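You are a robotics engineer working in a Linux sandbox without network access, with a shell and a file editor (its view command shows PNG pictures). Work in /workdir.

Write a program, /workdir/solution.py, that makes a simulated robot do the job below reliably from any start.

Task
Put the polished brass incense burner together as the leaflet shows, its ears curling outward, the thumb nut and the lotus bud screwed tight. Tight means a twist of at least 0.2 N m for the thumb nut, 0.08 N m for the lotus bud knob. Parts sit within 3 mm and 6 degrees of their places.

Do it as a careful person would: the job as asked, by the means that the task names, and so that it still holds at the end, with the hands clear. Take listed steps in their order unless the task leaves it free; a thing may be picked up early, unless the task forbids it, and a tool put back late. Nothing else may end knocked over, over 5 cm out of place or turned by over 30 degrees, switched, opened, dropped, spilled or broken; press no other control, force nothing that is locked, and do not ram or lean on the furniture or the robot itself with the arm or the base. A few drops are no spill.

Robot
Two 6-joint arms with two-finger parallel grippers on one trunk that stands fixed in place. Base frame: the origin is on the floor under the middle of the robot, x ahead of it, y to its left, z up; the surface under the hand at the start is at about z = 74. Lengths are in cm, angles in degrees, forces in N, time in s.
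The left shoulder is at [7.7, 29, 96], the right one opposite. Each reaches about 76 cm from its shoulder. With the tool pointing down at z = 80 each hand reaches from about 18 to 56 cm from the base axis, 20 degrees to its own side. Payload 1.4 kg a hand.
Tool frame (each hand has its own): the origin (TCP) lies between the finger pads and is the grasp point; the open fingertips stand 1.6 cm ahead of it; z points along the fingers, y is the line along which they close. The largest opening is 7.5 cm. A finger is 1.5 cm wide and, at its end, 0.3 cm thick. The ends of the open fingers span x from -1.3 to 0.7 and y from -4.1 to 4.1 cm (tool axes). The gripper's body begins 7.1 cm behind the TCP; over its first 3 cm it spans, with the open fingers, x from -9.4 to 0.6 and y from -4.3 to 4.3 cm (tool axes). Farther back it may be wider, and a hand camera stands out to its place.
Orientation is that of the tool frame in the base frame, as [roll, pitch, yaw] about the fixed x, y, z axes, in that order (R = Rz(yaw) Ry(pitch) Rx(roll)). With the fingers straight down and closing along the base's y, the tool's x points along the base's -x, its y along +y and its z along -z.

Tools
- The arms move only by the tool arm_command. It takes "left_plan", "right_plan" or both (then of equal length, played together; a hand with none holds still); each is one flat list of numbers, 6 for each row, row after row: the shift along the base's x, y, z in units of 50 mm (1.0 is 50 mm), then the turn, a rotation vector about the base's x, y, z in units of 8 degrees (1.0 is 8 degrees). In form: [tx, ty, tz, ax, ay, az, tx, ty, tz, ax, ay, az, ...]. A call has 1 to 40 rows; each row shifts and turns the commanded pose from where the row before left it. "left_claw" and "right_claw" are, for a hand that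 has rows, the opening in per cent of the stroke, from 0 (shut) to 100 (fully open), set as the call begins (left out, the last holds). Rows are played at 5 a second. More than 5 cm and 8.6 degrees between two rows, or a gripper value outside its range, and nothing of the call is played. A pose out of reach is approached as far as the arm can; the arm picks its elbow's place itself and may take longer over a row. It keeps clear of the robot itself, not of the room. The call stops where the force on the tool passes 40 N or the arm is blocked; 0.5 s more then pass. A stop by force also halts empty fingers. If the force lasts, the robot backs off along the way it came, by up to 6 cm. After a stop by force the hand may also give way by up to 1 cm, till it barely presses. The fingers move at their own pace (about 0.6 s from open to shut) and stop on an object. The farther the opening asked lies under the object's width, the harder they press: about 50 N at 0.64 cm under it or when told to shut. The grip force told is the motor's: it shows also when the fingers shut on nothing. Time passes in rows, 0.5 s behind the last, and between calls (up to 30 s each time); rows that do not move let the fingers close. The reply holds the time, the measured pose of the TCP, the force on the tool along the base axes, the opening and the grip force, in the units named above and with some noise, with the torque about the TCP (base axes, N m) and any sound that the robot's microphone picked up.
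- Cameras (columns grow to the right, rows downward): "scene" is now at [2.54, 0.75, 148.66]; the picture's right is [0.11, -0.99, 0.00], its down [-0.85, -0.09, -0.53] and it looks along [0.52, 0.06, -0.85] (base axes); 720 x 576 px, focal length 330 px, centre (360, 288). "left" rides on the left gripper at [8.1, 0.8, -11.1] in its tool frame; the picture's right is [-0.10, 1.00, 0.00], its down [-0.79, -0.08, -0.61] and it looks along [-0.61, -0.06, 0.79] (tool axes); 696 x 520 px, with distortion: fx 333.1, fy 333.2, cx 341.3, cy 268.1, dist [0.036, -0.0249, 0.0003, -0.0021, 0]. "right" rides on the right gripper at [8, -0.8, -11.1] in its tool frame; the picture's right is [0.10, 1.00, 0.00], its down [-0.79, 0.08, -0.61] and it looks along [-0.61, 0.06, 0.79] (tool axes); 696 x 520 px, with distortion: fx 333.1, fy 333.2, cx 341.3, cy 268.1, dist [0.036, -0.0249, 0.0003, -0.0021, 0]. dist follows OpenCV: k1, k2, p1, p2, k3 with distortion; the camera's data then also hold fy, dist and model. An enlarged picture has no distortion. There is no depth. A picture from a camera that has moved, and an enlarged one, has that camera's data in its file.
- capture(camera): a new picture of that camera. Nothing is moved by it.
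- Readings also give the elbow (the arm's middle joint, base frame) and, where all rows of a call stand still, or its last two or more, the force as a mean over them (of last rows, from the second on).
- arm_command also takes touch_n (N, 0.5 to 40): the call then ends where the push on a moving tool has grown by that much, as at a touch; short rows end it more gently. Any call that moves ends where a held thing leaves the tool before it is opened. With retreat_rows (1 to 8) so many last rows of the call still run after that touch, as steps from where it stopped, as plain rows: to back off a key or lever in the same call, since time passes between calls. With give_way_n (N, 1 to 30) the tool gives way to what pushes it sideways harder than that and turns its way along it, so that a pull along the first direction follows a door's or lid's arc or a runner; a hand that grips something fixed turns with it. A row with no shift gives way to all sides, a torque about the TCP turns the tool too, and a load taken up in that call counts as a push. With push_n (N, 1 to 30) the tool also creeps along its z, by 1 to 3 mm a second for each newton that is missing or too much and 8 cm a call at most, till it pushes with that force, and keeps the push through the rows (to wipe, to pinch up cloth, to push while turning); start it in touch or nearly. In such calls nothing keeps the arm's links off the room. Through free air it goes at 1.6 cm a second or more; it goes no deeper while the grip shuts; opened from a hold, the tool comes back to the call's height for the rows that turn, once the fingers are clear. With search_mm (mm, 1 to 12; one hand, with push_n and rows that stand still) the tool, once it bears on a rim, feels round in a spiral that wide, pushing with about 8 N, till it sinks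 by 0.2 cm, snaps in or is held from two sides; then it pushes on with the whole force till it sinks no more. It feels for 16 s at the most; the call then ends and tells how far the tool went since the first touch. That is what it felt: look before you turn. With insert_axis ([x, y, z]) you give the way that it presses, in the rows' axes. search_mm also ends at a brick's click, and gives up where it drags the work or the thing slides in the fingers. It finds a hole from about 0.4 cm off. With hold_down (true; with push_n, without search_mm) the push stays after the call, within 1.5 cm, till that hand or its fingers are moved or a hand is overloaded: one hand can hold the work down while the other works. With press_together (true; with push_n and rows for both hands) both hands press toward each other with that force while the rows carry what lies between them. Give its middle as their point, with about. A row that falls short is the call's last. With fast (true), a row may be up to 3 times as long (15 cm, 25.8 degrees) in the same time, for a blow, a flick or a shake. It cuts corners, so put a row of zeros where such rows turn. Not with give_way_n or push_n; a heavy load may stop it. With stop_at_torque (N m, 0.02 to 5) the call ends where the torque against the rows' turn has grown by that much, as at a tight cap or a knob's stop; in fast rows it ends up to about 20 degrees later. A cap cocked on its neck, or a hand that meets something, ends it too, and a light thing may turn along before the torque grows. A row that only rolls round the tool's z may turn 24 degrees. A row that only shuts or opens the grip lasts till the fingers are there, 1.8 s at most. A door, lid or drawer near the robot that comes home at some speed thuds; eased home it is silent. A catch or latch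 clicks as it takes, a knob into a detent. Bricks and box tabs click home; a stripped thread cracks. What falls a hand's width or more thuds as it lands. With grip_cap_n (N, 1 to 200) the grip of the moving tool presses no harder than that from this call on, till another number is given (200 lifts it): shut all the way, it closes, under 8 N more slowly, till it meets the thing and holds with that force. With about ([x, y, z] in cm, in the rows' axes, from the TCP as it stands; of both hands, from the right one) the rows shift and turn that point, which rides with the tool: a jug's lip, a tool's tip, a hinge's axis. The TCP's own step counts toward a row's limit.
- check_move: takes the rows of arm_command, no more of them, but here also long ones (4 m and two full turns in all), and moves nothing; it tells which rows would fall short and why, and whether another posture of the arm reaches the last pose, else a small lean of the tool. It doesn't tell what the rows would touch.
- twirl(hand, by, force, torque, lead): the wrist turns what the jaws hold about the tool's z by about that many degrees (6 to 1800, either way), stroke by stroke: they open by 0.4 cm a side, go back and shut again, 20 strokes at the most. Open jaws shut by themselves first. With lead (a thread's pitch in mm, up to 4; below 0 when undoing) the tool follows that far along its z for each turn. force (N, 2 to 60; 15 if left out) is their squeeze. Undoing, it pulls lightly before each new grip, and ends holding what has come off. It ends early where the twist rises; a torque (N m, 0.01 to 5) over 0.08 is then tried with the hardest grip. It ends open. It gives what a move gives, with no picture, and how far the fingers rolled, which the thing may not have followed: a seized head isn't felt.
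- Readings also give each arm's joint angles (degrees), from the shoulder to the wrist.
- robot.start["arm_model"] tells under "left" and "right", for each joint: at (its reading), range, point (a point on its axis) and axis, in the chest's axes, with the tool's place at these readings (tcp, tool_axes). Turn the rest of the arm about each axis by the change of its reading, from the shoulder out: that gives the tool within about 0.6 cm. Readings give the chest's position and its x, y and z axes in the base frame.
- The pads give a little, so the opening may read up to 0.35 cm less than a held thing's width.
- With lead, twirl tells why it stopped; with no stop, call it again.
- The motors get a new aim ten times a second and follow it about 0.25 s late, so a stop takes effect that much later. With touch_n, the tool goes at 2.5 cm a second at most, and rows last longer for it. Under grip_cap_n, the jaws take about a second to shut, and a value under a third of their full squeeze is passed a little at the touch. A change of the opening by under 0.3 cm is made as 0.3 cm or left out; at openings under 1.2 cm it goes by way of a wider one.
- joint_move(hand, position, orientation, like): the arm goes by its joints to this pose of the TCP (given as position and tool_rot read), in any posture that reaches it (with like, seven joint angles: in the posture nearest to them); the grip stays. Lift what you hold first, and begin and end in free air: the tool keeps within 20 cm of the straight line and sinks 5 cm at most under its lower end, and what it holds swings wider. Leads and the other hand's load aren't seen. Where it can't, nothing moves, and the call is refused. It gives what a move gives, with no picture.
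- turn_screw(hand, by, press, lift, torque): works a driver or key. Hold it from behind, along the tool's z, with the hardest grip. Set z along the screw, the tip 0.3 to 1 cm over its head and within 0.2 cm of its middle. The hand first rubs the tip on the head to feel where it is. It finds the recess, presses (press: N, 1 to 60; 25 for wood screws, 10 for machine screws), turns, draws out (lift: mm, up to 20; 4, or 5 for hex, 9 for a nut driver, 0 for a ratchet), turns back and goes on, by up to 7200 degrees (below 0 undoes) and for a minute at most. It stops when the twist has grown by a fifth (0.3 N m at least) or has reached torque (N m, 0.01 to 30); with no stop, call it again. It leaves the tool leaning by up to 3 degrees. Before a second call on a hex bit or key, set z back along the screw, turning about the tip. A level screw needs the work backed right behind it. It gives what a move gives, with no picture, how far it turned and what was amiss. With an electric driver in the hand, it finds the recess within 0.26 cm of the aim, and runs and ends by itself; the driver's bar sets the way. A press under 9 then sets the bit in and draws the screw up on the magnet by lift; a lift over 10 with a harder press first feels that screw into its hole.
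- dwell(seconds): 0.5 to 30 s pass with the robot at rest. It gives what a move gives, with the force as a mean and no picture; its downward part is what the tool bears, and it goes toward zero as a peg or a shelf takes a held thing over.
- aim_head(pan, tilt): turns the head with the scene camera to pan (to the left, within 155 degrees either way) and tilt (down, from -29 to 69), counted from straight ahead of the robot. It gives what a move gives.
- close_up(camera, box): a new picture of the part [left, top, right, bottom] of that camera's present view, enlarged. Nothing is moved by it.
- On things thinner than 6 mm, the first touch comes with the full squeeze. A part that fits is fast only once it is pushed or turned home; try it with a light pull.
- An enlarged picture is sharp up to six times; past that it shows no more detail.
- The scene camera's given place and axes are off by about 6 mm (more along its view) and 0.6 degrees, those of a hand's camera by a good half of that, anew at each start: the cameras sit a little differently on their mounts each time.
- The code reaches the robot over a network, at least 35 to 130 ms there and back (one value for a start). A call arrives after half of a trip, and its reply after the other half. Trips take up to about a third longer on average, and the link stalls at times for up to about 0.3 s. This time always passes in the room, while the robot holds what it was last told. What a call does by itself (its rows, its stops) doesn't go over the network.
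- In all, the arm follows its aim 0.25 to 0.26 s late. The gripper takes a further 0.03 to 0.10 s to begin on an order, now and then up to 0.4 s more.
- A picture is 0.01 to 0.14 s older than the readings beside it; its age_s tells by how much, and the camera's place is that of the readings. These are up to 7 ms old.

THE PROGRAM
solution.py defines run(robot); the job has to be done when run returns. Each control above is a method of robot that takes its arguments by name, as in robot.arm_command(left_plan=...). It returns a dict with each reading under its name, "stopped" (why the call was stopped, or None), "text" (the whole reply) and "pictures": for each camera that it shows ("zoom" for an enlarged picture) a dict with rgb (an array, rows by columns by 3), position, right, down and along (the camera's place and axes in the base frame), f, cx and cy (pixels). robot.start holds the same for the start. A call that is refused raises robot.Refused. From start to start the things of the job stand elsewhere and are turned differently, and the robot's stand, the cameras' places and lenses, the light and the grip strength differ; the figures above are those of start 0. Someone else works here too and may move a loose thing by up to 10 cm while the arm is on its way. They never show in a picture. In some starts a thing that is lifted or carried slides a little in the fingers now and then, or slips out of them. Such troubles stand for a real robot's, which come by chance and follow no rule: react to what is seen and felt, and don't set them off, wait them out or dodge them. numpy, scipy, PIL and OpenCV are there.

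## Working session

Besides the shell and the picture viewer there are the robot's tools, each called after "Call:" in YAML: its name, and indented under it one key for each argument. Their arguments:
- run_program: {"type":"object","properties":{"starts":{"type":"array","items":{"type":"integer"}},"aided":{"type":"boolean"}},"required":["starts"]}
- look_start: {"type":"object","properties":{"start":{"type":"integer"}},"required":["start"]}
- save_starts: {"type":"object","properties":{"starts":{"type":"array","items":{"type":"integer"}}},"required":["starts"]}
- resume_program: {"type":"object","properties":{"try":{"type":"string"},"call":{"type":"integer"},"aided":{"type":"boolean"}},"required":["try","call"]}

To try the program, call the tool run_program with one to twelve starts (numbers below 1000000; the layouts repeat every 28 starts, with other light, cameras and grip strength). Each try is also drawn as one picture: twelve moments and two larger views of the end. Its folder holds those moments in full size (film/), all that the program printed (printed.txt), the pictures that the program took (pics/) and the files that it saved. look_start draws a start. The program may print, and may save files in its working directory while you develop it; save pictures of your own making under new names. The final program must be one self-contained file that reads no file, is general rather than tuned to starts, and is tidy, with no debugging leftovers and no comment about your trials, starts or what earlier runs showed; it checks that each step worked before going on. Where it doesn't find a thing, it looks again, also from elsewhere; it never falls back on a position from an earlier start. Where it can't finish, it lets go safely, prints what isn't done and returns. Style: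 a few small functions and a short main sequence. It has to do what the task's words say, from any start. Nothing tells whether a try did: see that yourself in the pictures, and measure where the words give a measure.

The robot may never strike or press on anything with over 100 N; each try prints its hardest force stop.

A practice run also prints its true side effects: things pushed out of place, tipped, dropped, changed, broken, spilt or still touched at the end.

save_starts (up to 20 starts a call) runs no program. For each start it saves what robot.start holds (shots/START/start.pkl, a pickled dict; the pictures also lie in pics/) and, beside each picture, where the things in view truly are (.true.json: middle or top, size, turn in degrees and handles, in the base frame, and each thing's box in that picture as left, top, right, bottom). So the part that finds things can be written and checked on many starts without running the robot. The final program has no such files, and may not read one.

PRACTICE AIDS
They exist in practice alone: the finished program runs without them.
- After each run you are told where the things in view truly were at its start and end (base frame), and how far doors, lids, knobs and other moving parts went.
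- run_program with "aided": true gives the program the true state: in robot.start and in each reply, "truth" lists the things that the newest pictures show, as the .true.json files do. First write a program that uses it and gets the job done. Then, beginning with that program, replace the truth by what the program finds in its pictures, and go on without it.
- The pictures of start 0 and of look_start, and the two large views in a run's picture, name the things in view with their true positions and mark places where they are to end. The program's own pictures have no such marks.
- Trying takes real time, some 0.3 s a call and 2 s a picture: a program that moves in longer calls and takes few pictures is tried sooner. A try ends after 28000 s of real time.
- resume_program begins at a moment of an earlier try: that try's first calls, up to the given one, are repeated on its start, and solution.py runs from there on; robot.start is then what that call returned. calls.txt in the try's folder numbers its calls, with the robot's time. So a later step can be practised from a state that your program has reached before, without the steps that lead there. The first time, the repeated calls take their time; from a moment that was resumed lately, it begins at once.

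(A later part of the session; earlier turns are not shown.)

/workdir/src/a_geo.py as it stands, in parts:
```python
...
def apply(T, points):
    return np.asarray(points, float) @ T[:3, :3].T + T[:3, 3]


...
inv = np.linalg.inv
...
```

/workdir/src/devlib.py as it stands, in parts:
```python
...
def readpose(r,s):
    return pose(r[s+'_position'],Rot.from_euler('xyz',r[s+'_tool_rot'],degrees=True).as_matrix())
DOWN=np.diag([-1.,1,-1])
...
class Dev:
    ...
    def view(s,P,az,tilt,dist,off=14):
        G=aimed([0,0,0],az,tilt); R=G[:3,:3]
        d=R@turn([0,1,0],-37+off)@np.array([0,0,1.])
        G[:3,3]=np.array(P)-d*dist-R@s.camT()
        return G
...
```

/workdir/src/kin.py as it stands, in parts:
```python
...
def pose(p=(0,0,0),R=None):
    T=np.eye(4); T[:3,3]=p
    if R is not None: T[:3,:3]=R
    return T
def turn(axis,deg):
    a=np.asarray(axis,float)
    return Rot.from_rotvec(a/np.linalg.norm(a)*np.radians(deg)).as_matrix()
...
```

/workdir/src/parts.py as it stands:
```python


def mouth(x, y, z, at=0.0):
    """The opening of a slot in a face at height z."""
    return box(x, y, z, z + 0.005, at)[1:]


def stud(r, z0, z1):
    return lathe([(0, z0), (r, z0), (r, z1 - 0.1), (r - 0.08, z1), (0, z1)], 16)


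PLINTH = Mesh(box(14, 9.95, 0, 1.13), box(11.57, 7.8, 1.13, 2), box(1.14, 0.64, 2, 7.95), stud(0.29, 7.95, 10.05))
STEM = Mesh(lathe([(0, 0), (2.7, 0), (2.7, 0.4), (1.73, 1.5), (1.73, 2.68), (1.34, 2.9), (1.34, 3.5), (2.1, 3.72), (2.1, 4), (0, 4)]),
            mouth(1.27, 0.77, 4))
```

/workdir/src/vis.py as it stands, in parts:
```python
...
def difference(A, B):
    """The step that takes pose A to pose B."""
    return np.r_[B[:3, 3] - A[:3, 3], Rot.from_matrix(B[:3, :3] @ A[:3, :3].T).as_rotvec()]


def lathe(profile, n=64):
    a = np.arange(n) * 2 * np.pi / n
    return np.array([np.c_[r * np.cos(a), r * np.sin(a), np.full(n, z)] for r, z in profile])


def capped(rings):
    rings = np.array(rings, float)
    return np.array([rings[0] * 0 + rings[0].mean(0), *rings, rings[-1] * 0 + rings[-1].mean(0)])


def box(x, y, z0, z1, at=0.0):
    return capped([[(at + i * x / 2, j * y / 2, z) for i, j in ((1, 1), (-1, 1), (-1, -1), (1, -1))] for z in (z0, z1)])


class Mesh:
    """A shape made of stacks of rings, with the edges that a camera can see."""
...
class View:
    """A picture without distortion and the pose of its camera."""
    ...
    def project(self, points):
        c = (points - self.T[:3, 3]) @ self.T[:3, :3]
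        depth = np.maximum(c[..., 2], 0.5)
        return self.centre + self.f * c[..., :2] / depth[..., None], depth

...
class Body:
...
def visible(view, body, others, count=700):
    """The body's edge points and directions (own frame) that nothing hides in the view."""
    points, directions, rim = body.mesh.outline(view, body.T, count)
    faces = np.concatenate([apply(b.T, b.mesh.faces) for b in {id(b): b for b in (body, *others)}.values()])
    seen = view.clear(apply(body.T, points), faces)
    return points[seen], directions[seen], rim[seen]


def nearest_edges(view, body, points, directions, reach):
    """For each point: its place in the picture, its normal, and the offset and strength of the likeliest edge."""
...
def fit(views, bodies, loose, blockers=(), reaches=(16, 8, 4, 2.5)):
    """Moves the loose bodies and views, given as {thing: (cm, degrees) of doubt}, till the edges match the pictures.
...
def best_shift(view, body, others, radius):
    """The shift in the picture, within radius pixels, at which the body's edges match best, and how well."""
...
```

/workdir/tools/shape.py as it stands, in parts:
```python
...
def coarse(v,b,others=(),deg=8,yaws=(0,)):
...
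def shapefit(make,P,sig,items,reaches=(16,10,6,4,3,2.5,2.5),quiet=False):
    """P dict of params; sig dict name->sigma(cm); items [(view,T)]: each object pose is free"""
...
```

View /workdir/v/a.png

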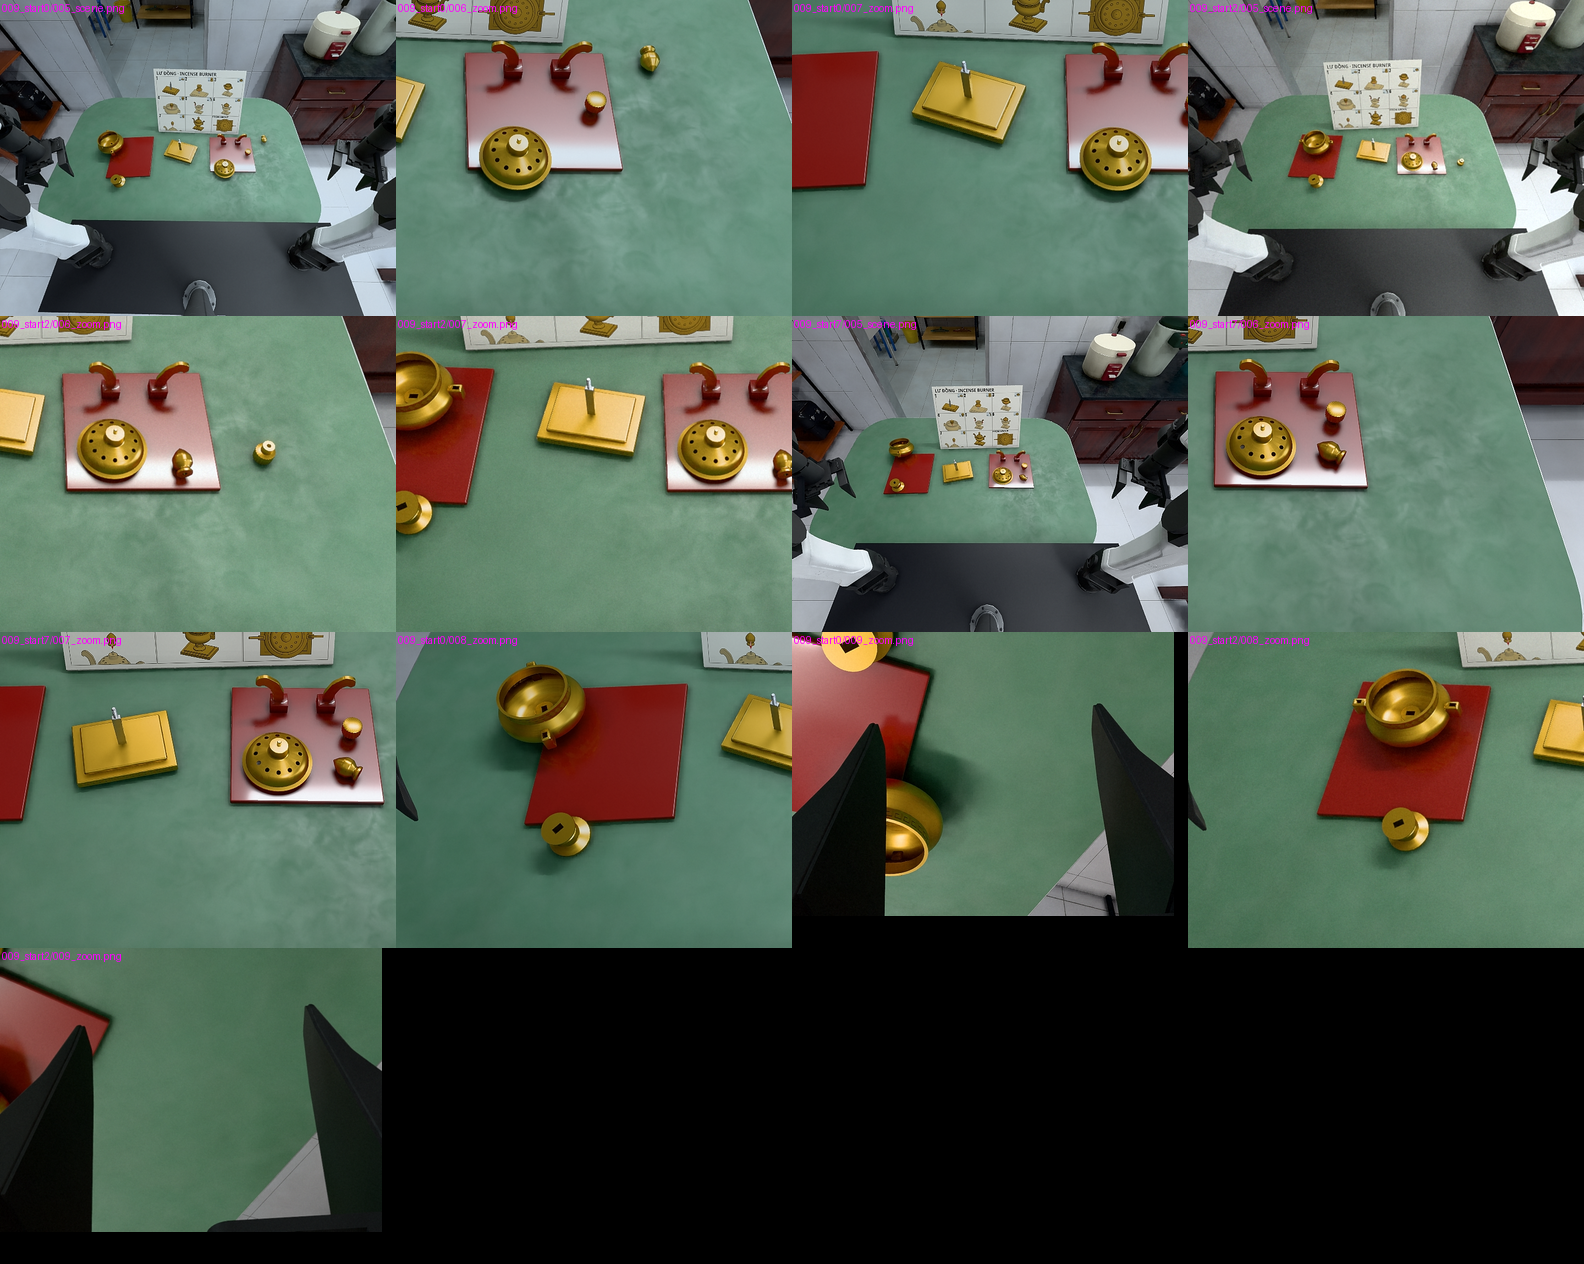

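```bash
cd /workdir && python3 - <<'EOF'
s=open('old/src/vis.py').read()
s=s[s.index('def lathe'):]
open('src/b_vis.py','w').write('\n\n'+s)
EOF
rm src/kin.py src/vis.py src/parts.py src/devlib.py
cat > tools/dv.py <<'EOF'
import json,pickle,glob,os,sys,time
from PIL import Image
for _f in sorted(glob.glob('/workdir/src/[a-w]_*.py')):
    exec(compile(open(_f).read(),_f,'exec'))
np.set_printoptions(suppress=True,linewidth=200,precision=2)
def readpose(r,s): return pose(r[s+'_position'],Rot.from_euler('xyz',r[s+'_tool_rot'],degrees=True).as_matrix())
def dd(A,B):
    d=difference(A,B); return np.r_[d[:3],np.degrees(d[3:])]
def load(path):
    path=path.replace('.png',''); p=json.load(open(path+'.json')); p['rgb']=np.array(Image.open(path+'.png').convert('RGB'))
    v=View(p); v.name=path; return v
def draw(view,bodies,blockers=(),sc=1,flip=False):
    im=cv2.resize(view.rgb.astype(np.uint8),None,fx=sc,fy=sc,interpolation=cv2.INTER_CUBIC)
    for b in bodies:
        P,D=visible(view,b,[*bodies,*blockers],500)[:2]
        if len(P)<1: continue
        uv,n,o,s=nearest_edges(view,b,P,D,2.5)
        for p,oo,ss in zip(uv,o,s):
            cv2.circle(im,tuple(np.round(((p+.5)*sc-.5)*16).astype(int)),14,(0,255,255) if abs(oo)<1.5 and ss>.3 else (255,0,255),-1,cv2.LINE_AA,4)
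    return np.ascontiguousarray(im[::-1,::-1]) if flip else im
def mont(ims,cols,out='/workdir/v/a.png',sc=1):
    h=max(i.shape[0] for i in ims);w=max(i.shape[1] for i in ims)
    M=np.zeros((h*((len(ims)+cols-1)//cols),w*cols,3),np.uint8)
    for k,i in enumerate(ims): M[k//cols*h:k//cols*h+i.shape[0],k%cols*w:k%cols*w+i.shape[1]]=i
    if sc!=1: M=cv2.resize(M,None,fx=sc,fy=sc,interpolation=cv2.INTER_AREA)
    Image.fromarray(M).save(out)
def at(x,y,z,yaw=0): return pose([x,y,z],turn(Z,yaw))
EOF
cat > /tmp/f.py <<'EOF'
import sys; sys.path.insert(0,'/workdir/tools')
from shape import *
R=[(-6.1,-9,.55,.4,2.6),(-3.7,-5.05,.55,.24,1.8),(-2,-3.2,.68,.05,.87),(-.5,-1.9,.65,0,.5),(1.0,-.67,.57,0,.33),(1.45,-.37,.52,0,.26)]
P={}
for i,r in enumerate(R):
    for k,v in zip(('z','a','b','c','d'),r): P[f'{k}{i}']=v
def fing(P):
    f=np.array([[(P[f'b{i}'],P[f'd{i}'],P[f'z{i}']),(P[f'a{i}'],P[f'd{i}'] if 0 else P[f'c{i}']+P[f'e{i}'],P[f'z{i}']),(P[f'a{i}'],P[f'c{i}'],P[f'z{i}']),(P[f'b{i}'],P[f'c{i}'],P[f'z{i}'])] for i in range(6)])+[0,3.75,0]
    return Mesh(capped(f),capped(f[:,::-1]*[1,-1,1]))
for i,r in enumerate(R): P[f'e{i}']=r[4]-r[3]
sig={'*':.1,**{f'z{i}':0 for i in range(5)},**{f'c{i}':0 for i in (3,4,5)},**{f'e{i}':0 for i in range(6)}}
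items=[]
for n in range(12):
    log=pickle.load(open(f'/workdir/runs/009_start{n}/log.pkl','rb'))
    for r,s in zip(log[4:],('left','right')):
        v=View(r['pictures']['zoom']); T=readpose(r,s); b=Body(fing(P),T.copy())
        best=None
        for d in(-.5,0,.5):
            b.T=pose(v.T[:3,2]*d)@T; sh,sc=best_shift(v,b,[],40)
            if best is None or sc>best[0]: best=(sc,pose(v.T[:3,:2]@sh*13.5/v.f)@b.T)
        b.T=best[1]; fit([v],[b],{b:(.3,.3)},reaches=(10,6,4)); v.pr=(.3,.005); v.T0=T; items.append((v,b.T))
for it in range(2):
    P,bs=shapefit(fing,P,sig,items,reaches=(8,5,3,2.5))
    E=np.array([(inv(v.T0)@b.T)[:3,3] for (v,_),b in zip(items,bs)]); print(E.mean(0),E.std(0),abs(E).max(0))
    items=[(v,b.T) for (v,_),b in zip(items,bs)]
mont([draw(items[k][0],[bs[k]]) for k in(0,1,7,12)],2)
EOF
time python3 /tmp/f.py
```

```text
Traceback (most recent call last):
  File "/tmp/f.py", line 16, in <module>
    v=View(r['pictures']['zoom']); T=readpose(r,s); b=Body(fing(P),T.copy())
                                     ~~~~~~~~^^^^^
  File "/workdir/tools/dv.py", line 6, in readpose
    def readpose(r,s): return pose(r[s+'_position'],Rot.from_euler('xyz',r[s+'_tool_rot'],degrees=True).as_matrix())
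                                   ~^^^^^^^^^^^^^^^
KeyError: 'left_position'

real	0m2.150s
user	0m1.909s
sys	0m0.250s
```

View /workdir/v/a.png

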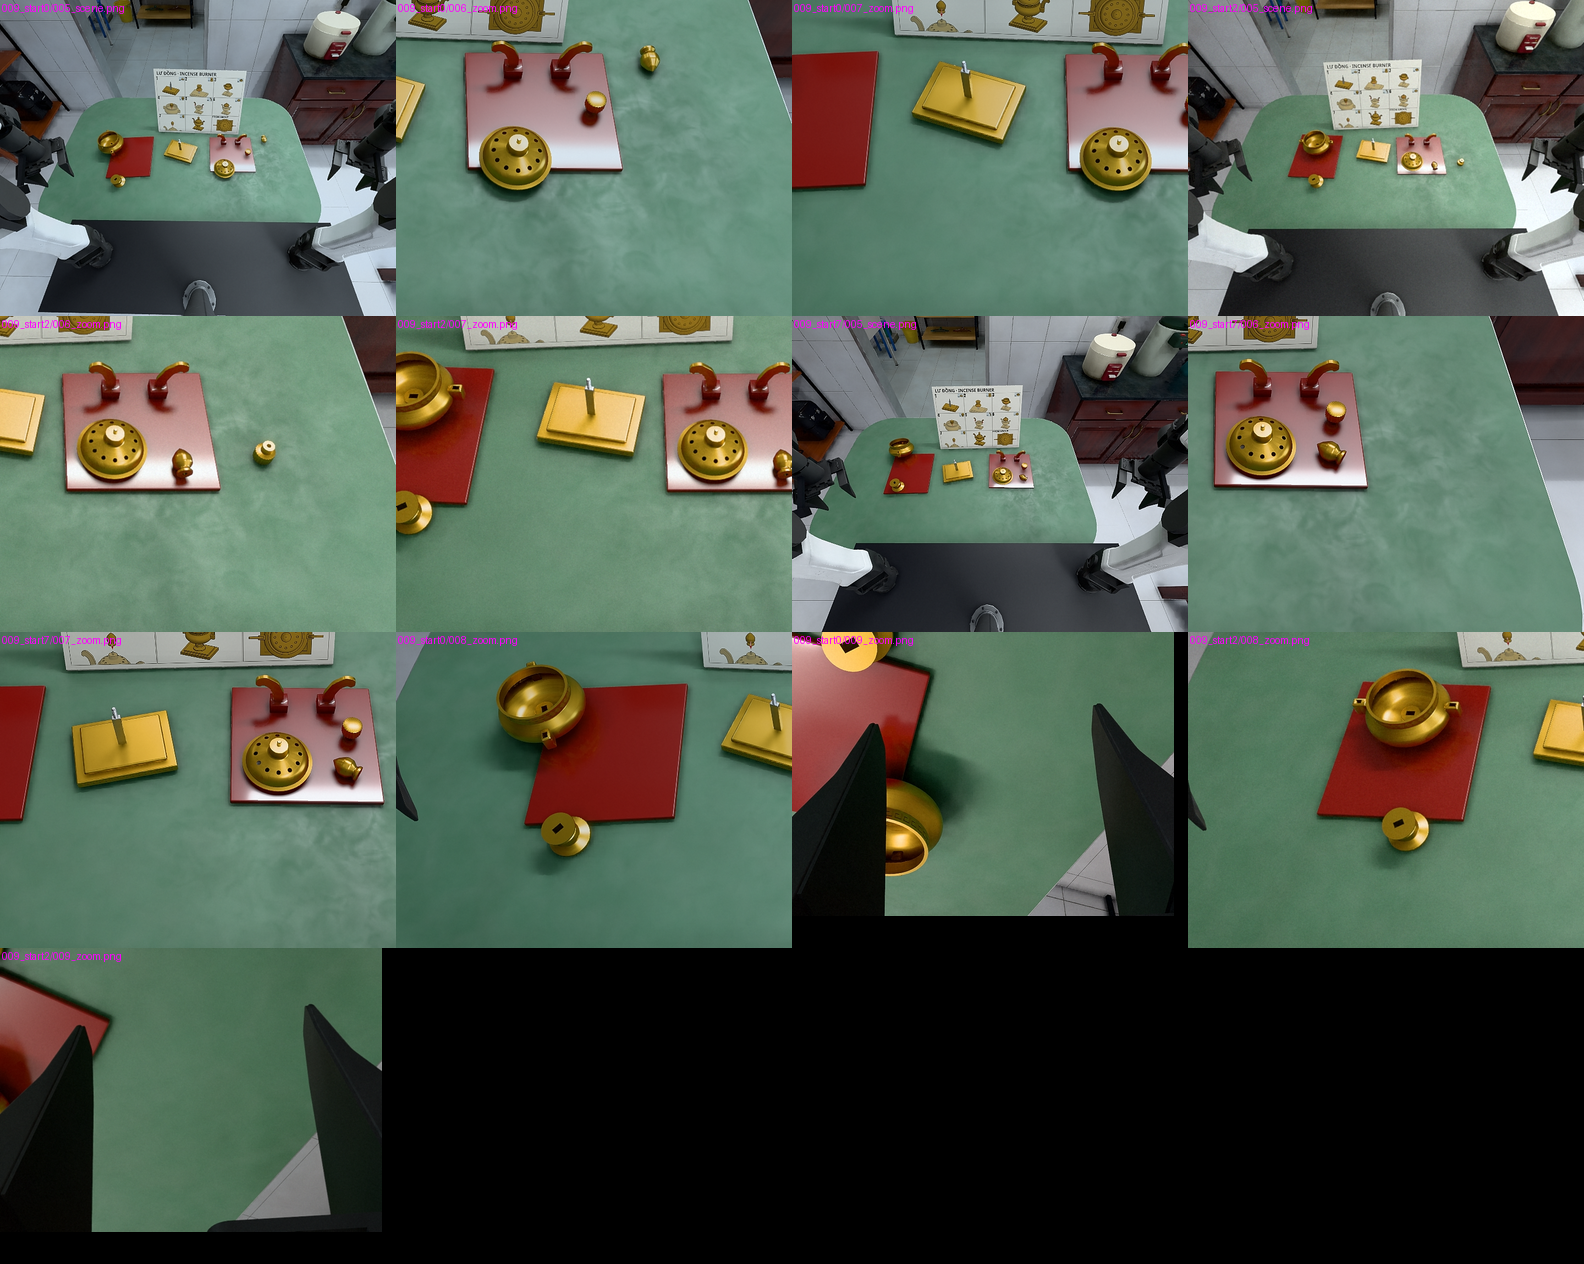

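```bash
cd /workdir && python3 - <<'EOF'
s=open('/tmp/f.py').read()
s=s.replace("T=readpose(r,s);","st=pickle.load(open(f'/workdir/shots/{n}/start.pkl','rb')); T=v.read@inv(inv(readpose(st,s))@View(st['pictures'][s]).read);")
s+="\nprint(list(log[0]),list(log[4]),{k:v for k,v in log[4]['pictures']['zoom'].items() if k!='rgb'})"
open('/tmp/f.py','w').write(s)
EOF
time python3 /tmp/f.py
```

```text
found [0.94 0.92 0.95 0.88 0.91 0.96 0.92 0.87 0.95 0.89 0.95 0.95 0.86 0.93 0.92 0.93 0.9  0.92 0.91 0.94 0.96 0.88 0.93 0.91]
z0=-6.100, a0=-9.000(+-0.10), b0=0.532(+-0.04), c0=0.385, d0=2.600(+-0.10), z1=-3.700, a1=-4.915(+-0.05), b1=0.569(+-0.03), c1=0.216, d1=1.659(+-0.02), z2=-2.000, a2=-3.184(+-0.04), b2=0.641(+-0.03), c2=0.072, d2=0.820, z3=-0.500, a3=-1.933(+-0.03), b3=0.599(+-0.03), c3=0.000, d3=0.513, z4=1.000, a4=-0.647(+-0.04), b4=0.576(+-0.03), c4=0.000, d4=0.285, z5=1.112(+-0.02), a5=-0.414(+-0.06), b5=0.553(+-0.03), c5=0.000, d5=0.257(+-0.03), e0=2.200, e1=1.560, e2=0.820, e3=0.500, e4=0.330, e5=0.260
[-0.03  0.    0.34] [0.3  0.22 0.27] [0.87 0.58 1.18]
found [0.95 0.94 0.96 0.88 0.92 0.97 0.91 0.88 0.96 0.9  0.96 0.97 0.86 0.94 0.93 0.93 0.9  0.91 0.93 0.95 0.95 0.89 0.94 0.92]
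z0=-6.100, a0=-9.000(+-0.10), b0=0.516(+-0.03), c0=0.370, d0=2.600(+-0.10), z1=-3.700, a1=-4.821(+-0.05), b1=0.554(+-0.03), c1=0.200, d1=1.596(+-0.02), z2=-2.000, a2=-3.120(+-0.04), b2=0.616(+-0.03), c2=0.062, d2=0.778, z3=-0.500, a3=-1.906(+-0.03), b3=0.562(+-0.03), c3=0.000, d3=0.505, z4=1.000, a4=-0.590(+-0.04), b4=0.541(+-0.03), c4=0.000, d4=0.271, z5=1.023, a5=-0.409(+-0.09), b5=0.519(+-0.08), c5=0.000, d5=0.257(+-0.10), e0=2.200, e1=1.560, e2=0.820, e3=0.500, e4=0.330, e5=0.260
[0.   0.   0.43] [0.3  0.21 0.27] [0.84 0.58 1.27]
['stopped', 'text', 'taken', 'truth', 'pictures'] ['stopped', 'text', '2.32 times; it has an f, cx and cy of its own', 'truth', 'pictures'] {'position': array([ 18.89,  40.52, 109.02]), 'right': array([-0.42,  0.91,  0.01]), 'down': array([0.73, 0.33, 0.6 ]), 'along': array([ 0.54,  0.26, -0.8 ]), 'f': 772.1, 'cx': 347.6, 'cy': 226.7, 'age_s': 0.095}
real	0m13.717s
user	0m19.553s
sys	0m0.657s
```

View /workdir/v/a.png

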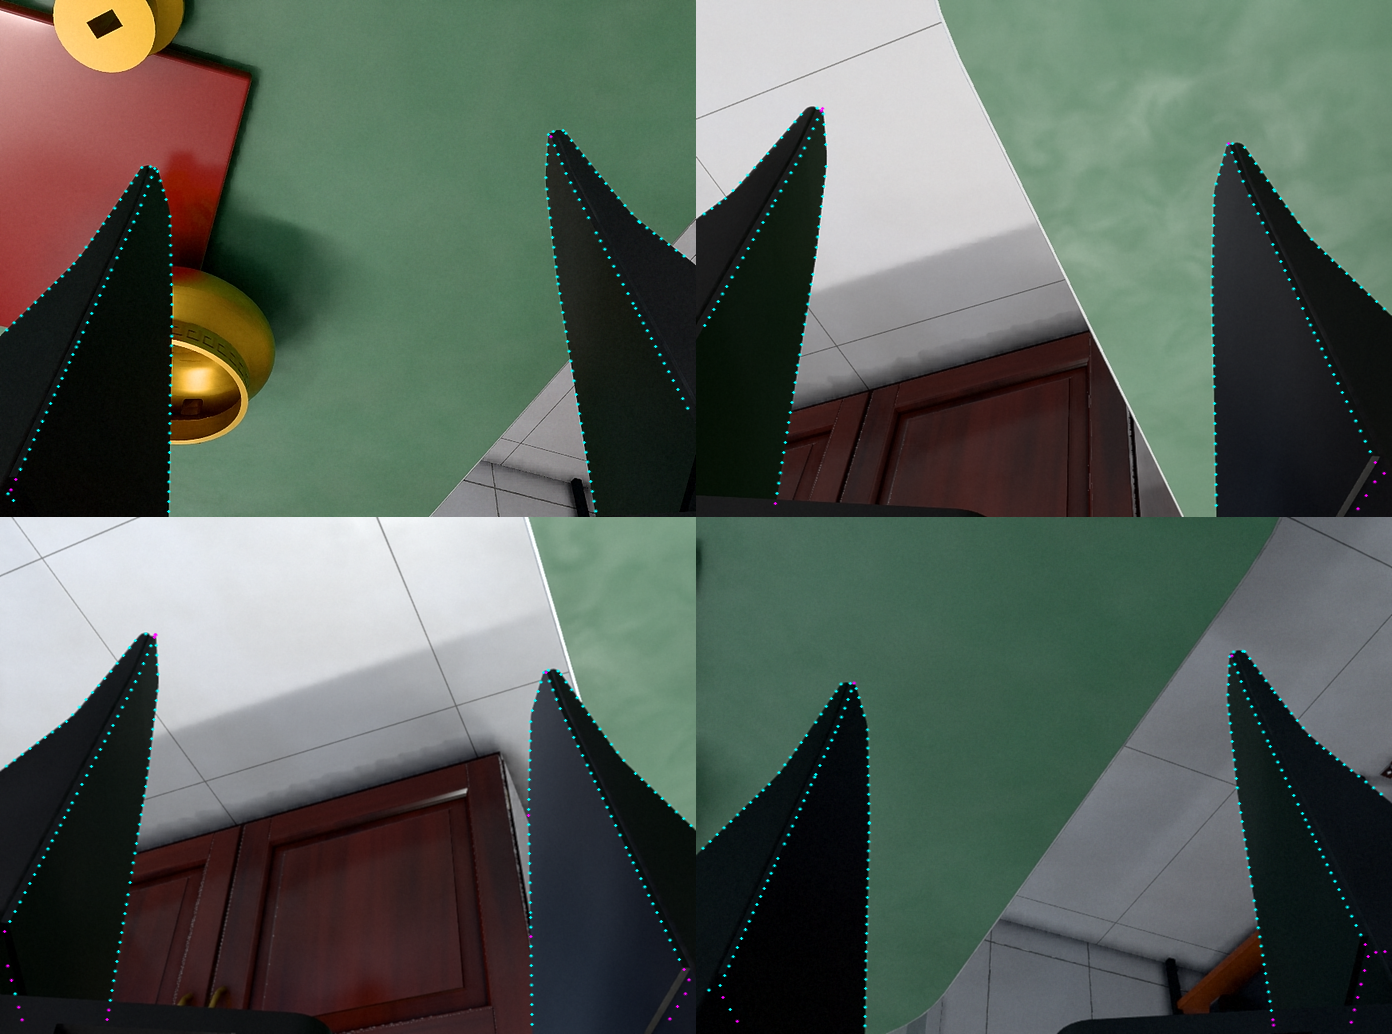

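```bash
cd /workdir && cat > /tmp/f.py <<'EOF'
import sys; sys.path.insert(0,'/workdir/tools')
from shape import *
inner=[(-.72,76.9),(-.68,78.4),(-.4,79.3),(.05,80.3),(.55,80.95),(1.6,81.7),(2.2,81.85),(3.1,81.55),(3.5,81.2)]
outer=[(.77,76.9),(.9,78.1),(1.2,79.),(1.5,79.55),(1.8,79.8),(2.1,80.),(2.5,80.1),(3.05,79.87),(3.55,80.3)]
P={}
c,s=np.cos(np.radians(3)),np.sin(np.radians(3))
for n,L in(('i',inner),('o',outer)):
    for k,(u,z) in enumerate(L):
        u*=.96; z-=74.8; P[f'{n}x{k}']=c*u-s*z+.1; P[f'{n}z{k}']=s*u+c*z
P.update(t=.6,hx=2.6,hy=2.2,hz=1.8,tw=1.0,ho=0.05)
Tt=pose(rotation=turn(Y,3))
def ear(P):
    t=P['t']/2
    rings=[[(P[f'ox{k}'],t,P[f'oz{k}']),(P[f'ix{k}'],t,P[f'iz{k}']),(P[f'ix{k}'],-t,P[f'iz{k}']),(P[f'ox{k}'],-t,P[f'oz{k}'])] for k in range(9)]
    return Mesh(apply(Tt,capped(rings)),apply(Tt,box(P['tw'],2*t,0,P['iz0'])),box(P['hx'],P['hy'],0,P['hz'],P['ho']))
log=pickle.load(open('/workdir/runs/005_start13/log.pkl','rb'))
items=[];ims=[]
for t,s,r,p in log:
    if t!='ear': continue
    v=View(p); T=at(57.2,-14.0,74.8,-90); b=Body(ear(P),T)
    T1=readpose(r,s); e=np.array([1.,-.6,0,0,5,0.])
    v.T=T1@pose(e[:3],Rot.from_rotvec(np.radians(e[3:])).as_matrix())@inv(T1)@v.T
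    print(coarse(v,b,deg=9),fit([v],[b],{v:(1.5,2)},reaches=(24,16,10))); items.append((v,T))
for n in (0,1,2,3,6,9,10,11):
    lg=pickle.load(open(f'/workdir/runs/009_start{n}/log.pkl','rb'))
    for t in lg[0]['truth']:
        if 'ear' in t['name']:
            v=View(lg[1]['pictures']['zoom']); T=at(*t['centre'][:2],74.8,t['yaw'])@pose([-1.35,0,0]); b=Body(ear(P),T)
            coarse(v,b,deg=1.5); v.pr=(.2,.01); items.append((v,T))
sig={'*':.1,'t':0,'hy':.3,'tw':.03}
P,bs=shapefit(ear,P,sig,items,reaches=(10,6,4,3,2.5,2.5))
ims=[draw(items[k][0],[bs[k]],flip=True) for k in range(3)]
for k in(3,6,9):
    u=items[k][0].project(bs[k].T[:3,3])[0].astype(int)*4
    ims.append(draw(items[k][0],[bs[k]],sc=4)[max(0,u[1]-350):u[1]+150,u[0]-300:u[0]+300])
mont(ims,3,sc=.75)
EOF
time python3 /tmp/f.py
```

```text
Traceback (most recent call last):
  File "/tmp/f.py", line 23, in <module>
    print(coarse(v,b,deg=9),fit([v],[b],{v:(1.5,2)},reaches=(24,16,10))); items.append((v,T))
          ~~~~~~^^^^^^^^^^^
  File "/workdir/tools/shape.py", line 15, in coarse
    b.T=T@pose(R=turn([0,0,1],y))
          ~~~~^^^^^^^^^^^^^^^^^^^
TypeError: pose() got an unexpected keyword argument 'R'

real	0m1.446s
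user	0m1.396s
sys	0m0.209s
```

```bash
cd /workdir && sed -i 's/pose(R=/pose(rotation=/' tools/shape.py && time python3 /tmp/f.py
```

```text
0.31463588090058603 [np.float64(0.61188498564652)]
0.3304368934860939 [np.float64(0.5283820674659205)]
0.3539365779654546 [np.float64(0.5684559137354629)]
found [0.8  0.77 0.76 0.8  0.89 0.86 0.91 0.89 0.87 0.88 0.92 0.86 0.89 0.87 0.9  0.88 0.89 0.84 0.87]
ix0=-0.683(+-0.02), iz0=1.762(+-0.02), ix1=-0.715(+-0.02), iz1=3.553(+-0.06), ix2=-0.432(+-0.04), iz2=4.440(+-0.09), ix3=-0.046(+-0.03), iz3=5.502(+-0.06), ix4=0.379(+-0.05), iz4=6.072(+-0.05), ix5=1.360(+-0.06), iz5=6.899(+-0.04), ix6=1.806(+-0.03), iz6=7.111(+-0.02), ix7=2.743(+-0.04), iz7=6.885(+-0.03), ix8=3.107(+-0.02), iz8=6.522(+-0.03), ox0=0.707(+-0.02), oz0=2.103(+-0.02), ox1=0.785(+-0.02), oz1=3.360(+-0.08), ox2=1.060(+-0.04), oz2=4.247(+-0.09), ox3=1.301(+-0.04), oz3=4.805(+-0.07), ox4=1.577(+-0.08), oz4=5.068(+-0.07), ox5=1.857(+-0.07), oz5=5.312(+-0.05), ox6=2.210(+-0.05), oz6=5.487(+-0.03), ox7=2.766(+-0.04), oz7=5.239(+-0.03), ox8=3.222(+-0.02), oz8=5.637(+-0.03), t=0.600, hx=2.546, hy=2.310(+-0.02), hz=1.757, tw=0.999(+-0.02), ho=0.011(+-0.02)
real	0m15.572s
user	0m17.924s
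sys	0m1.279s
```

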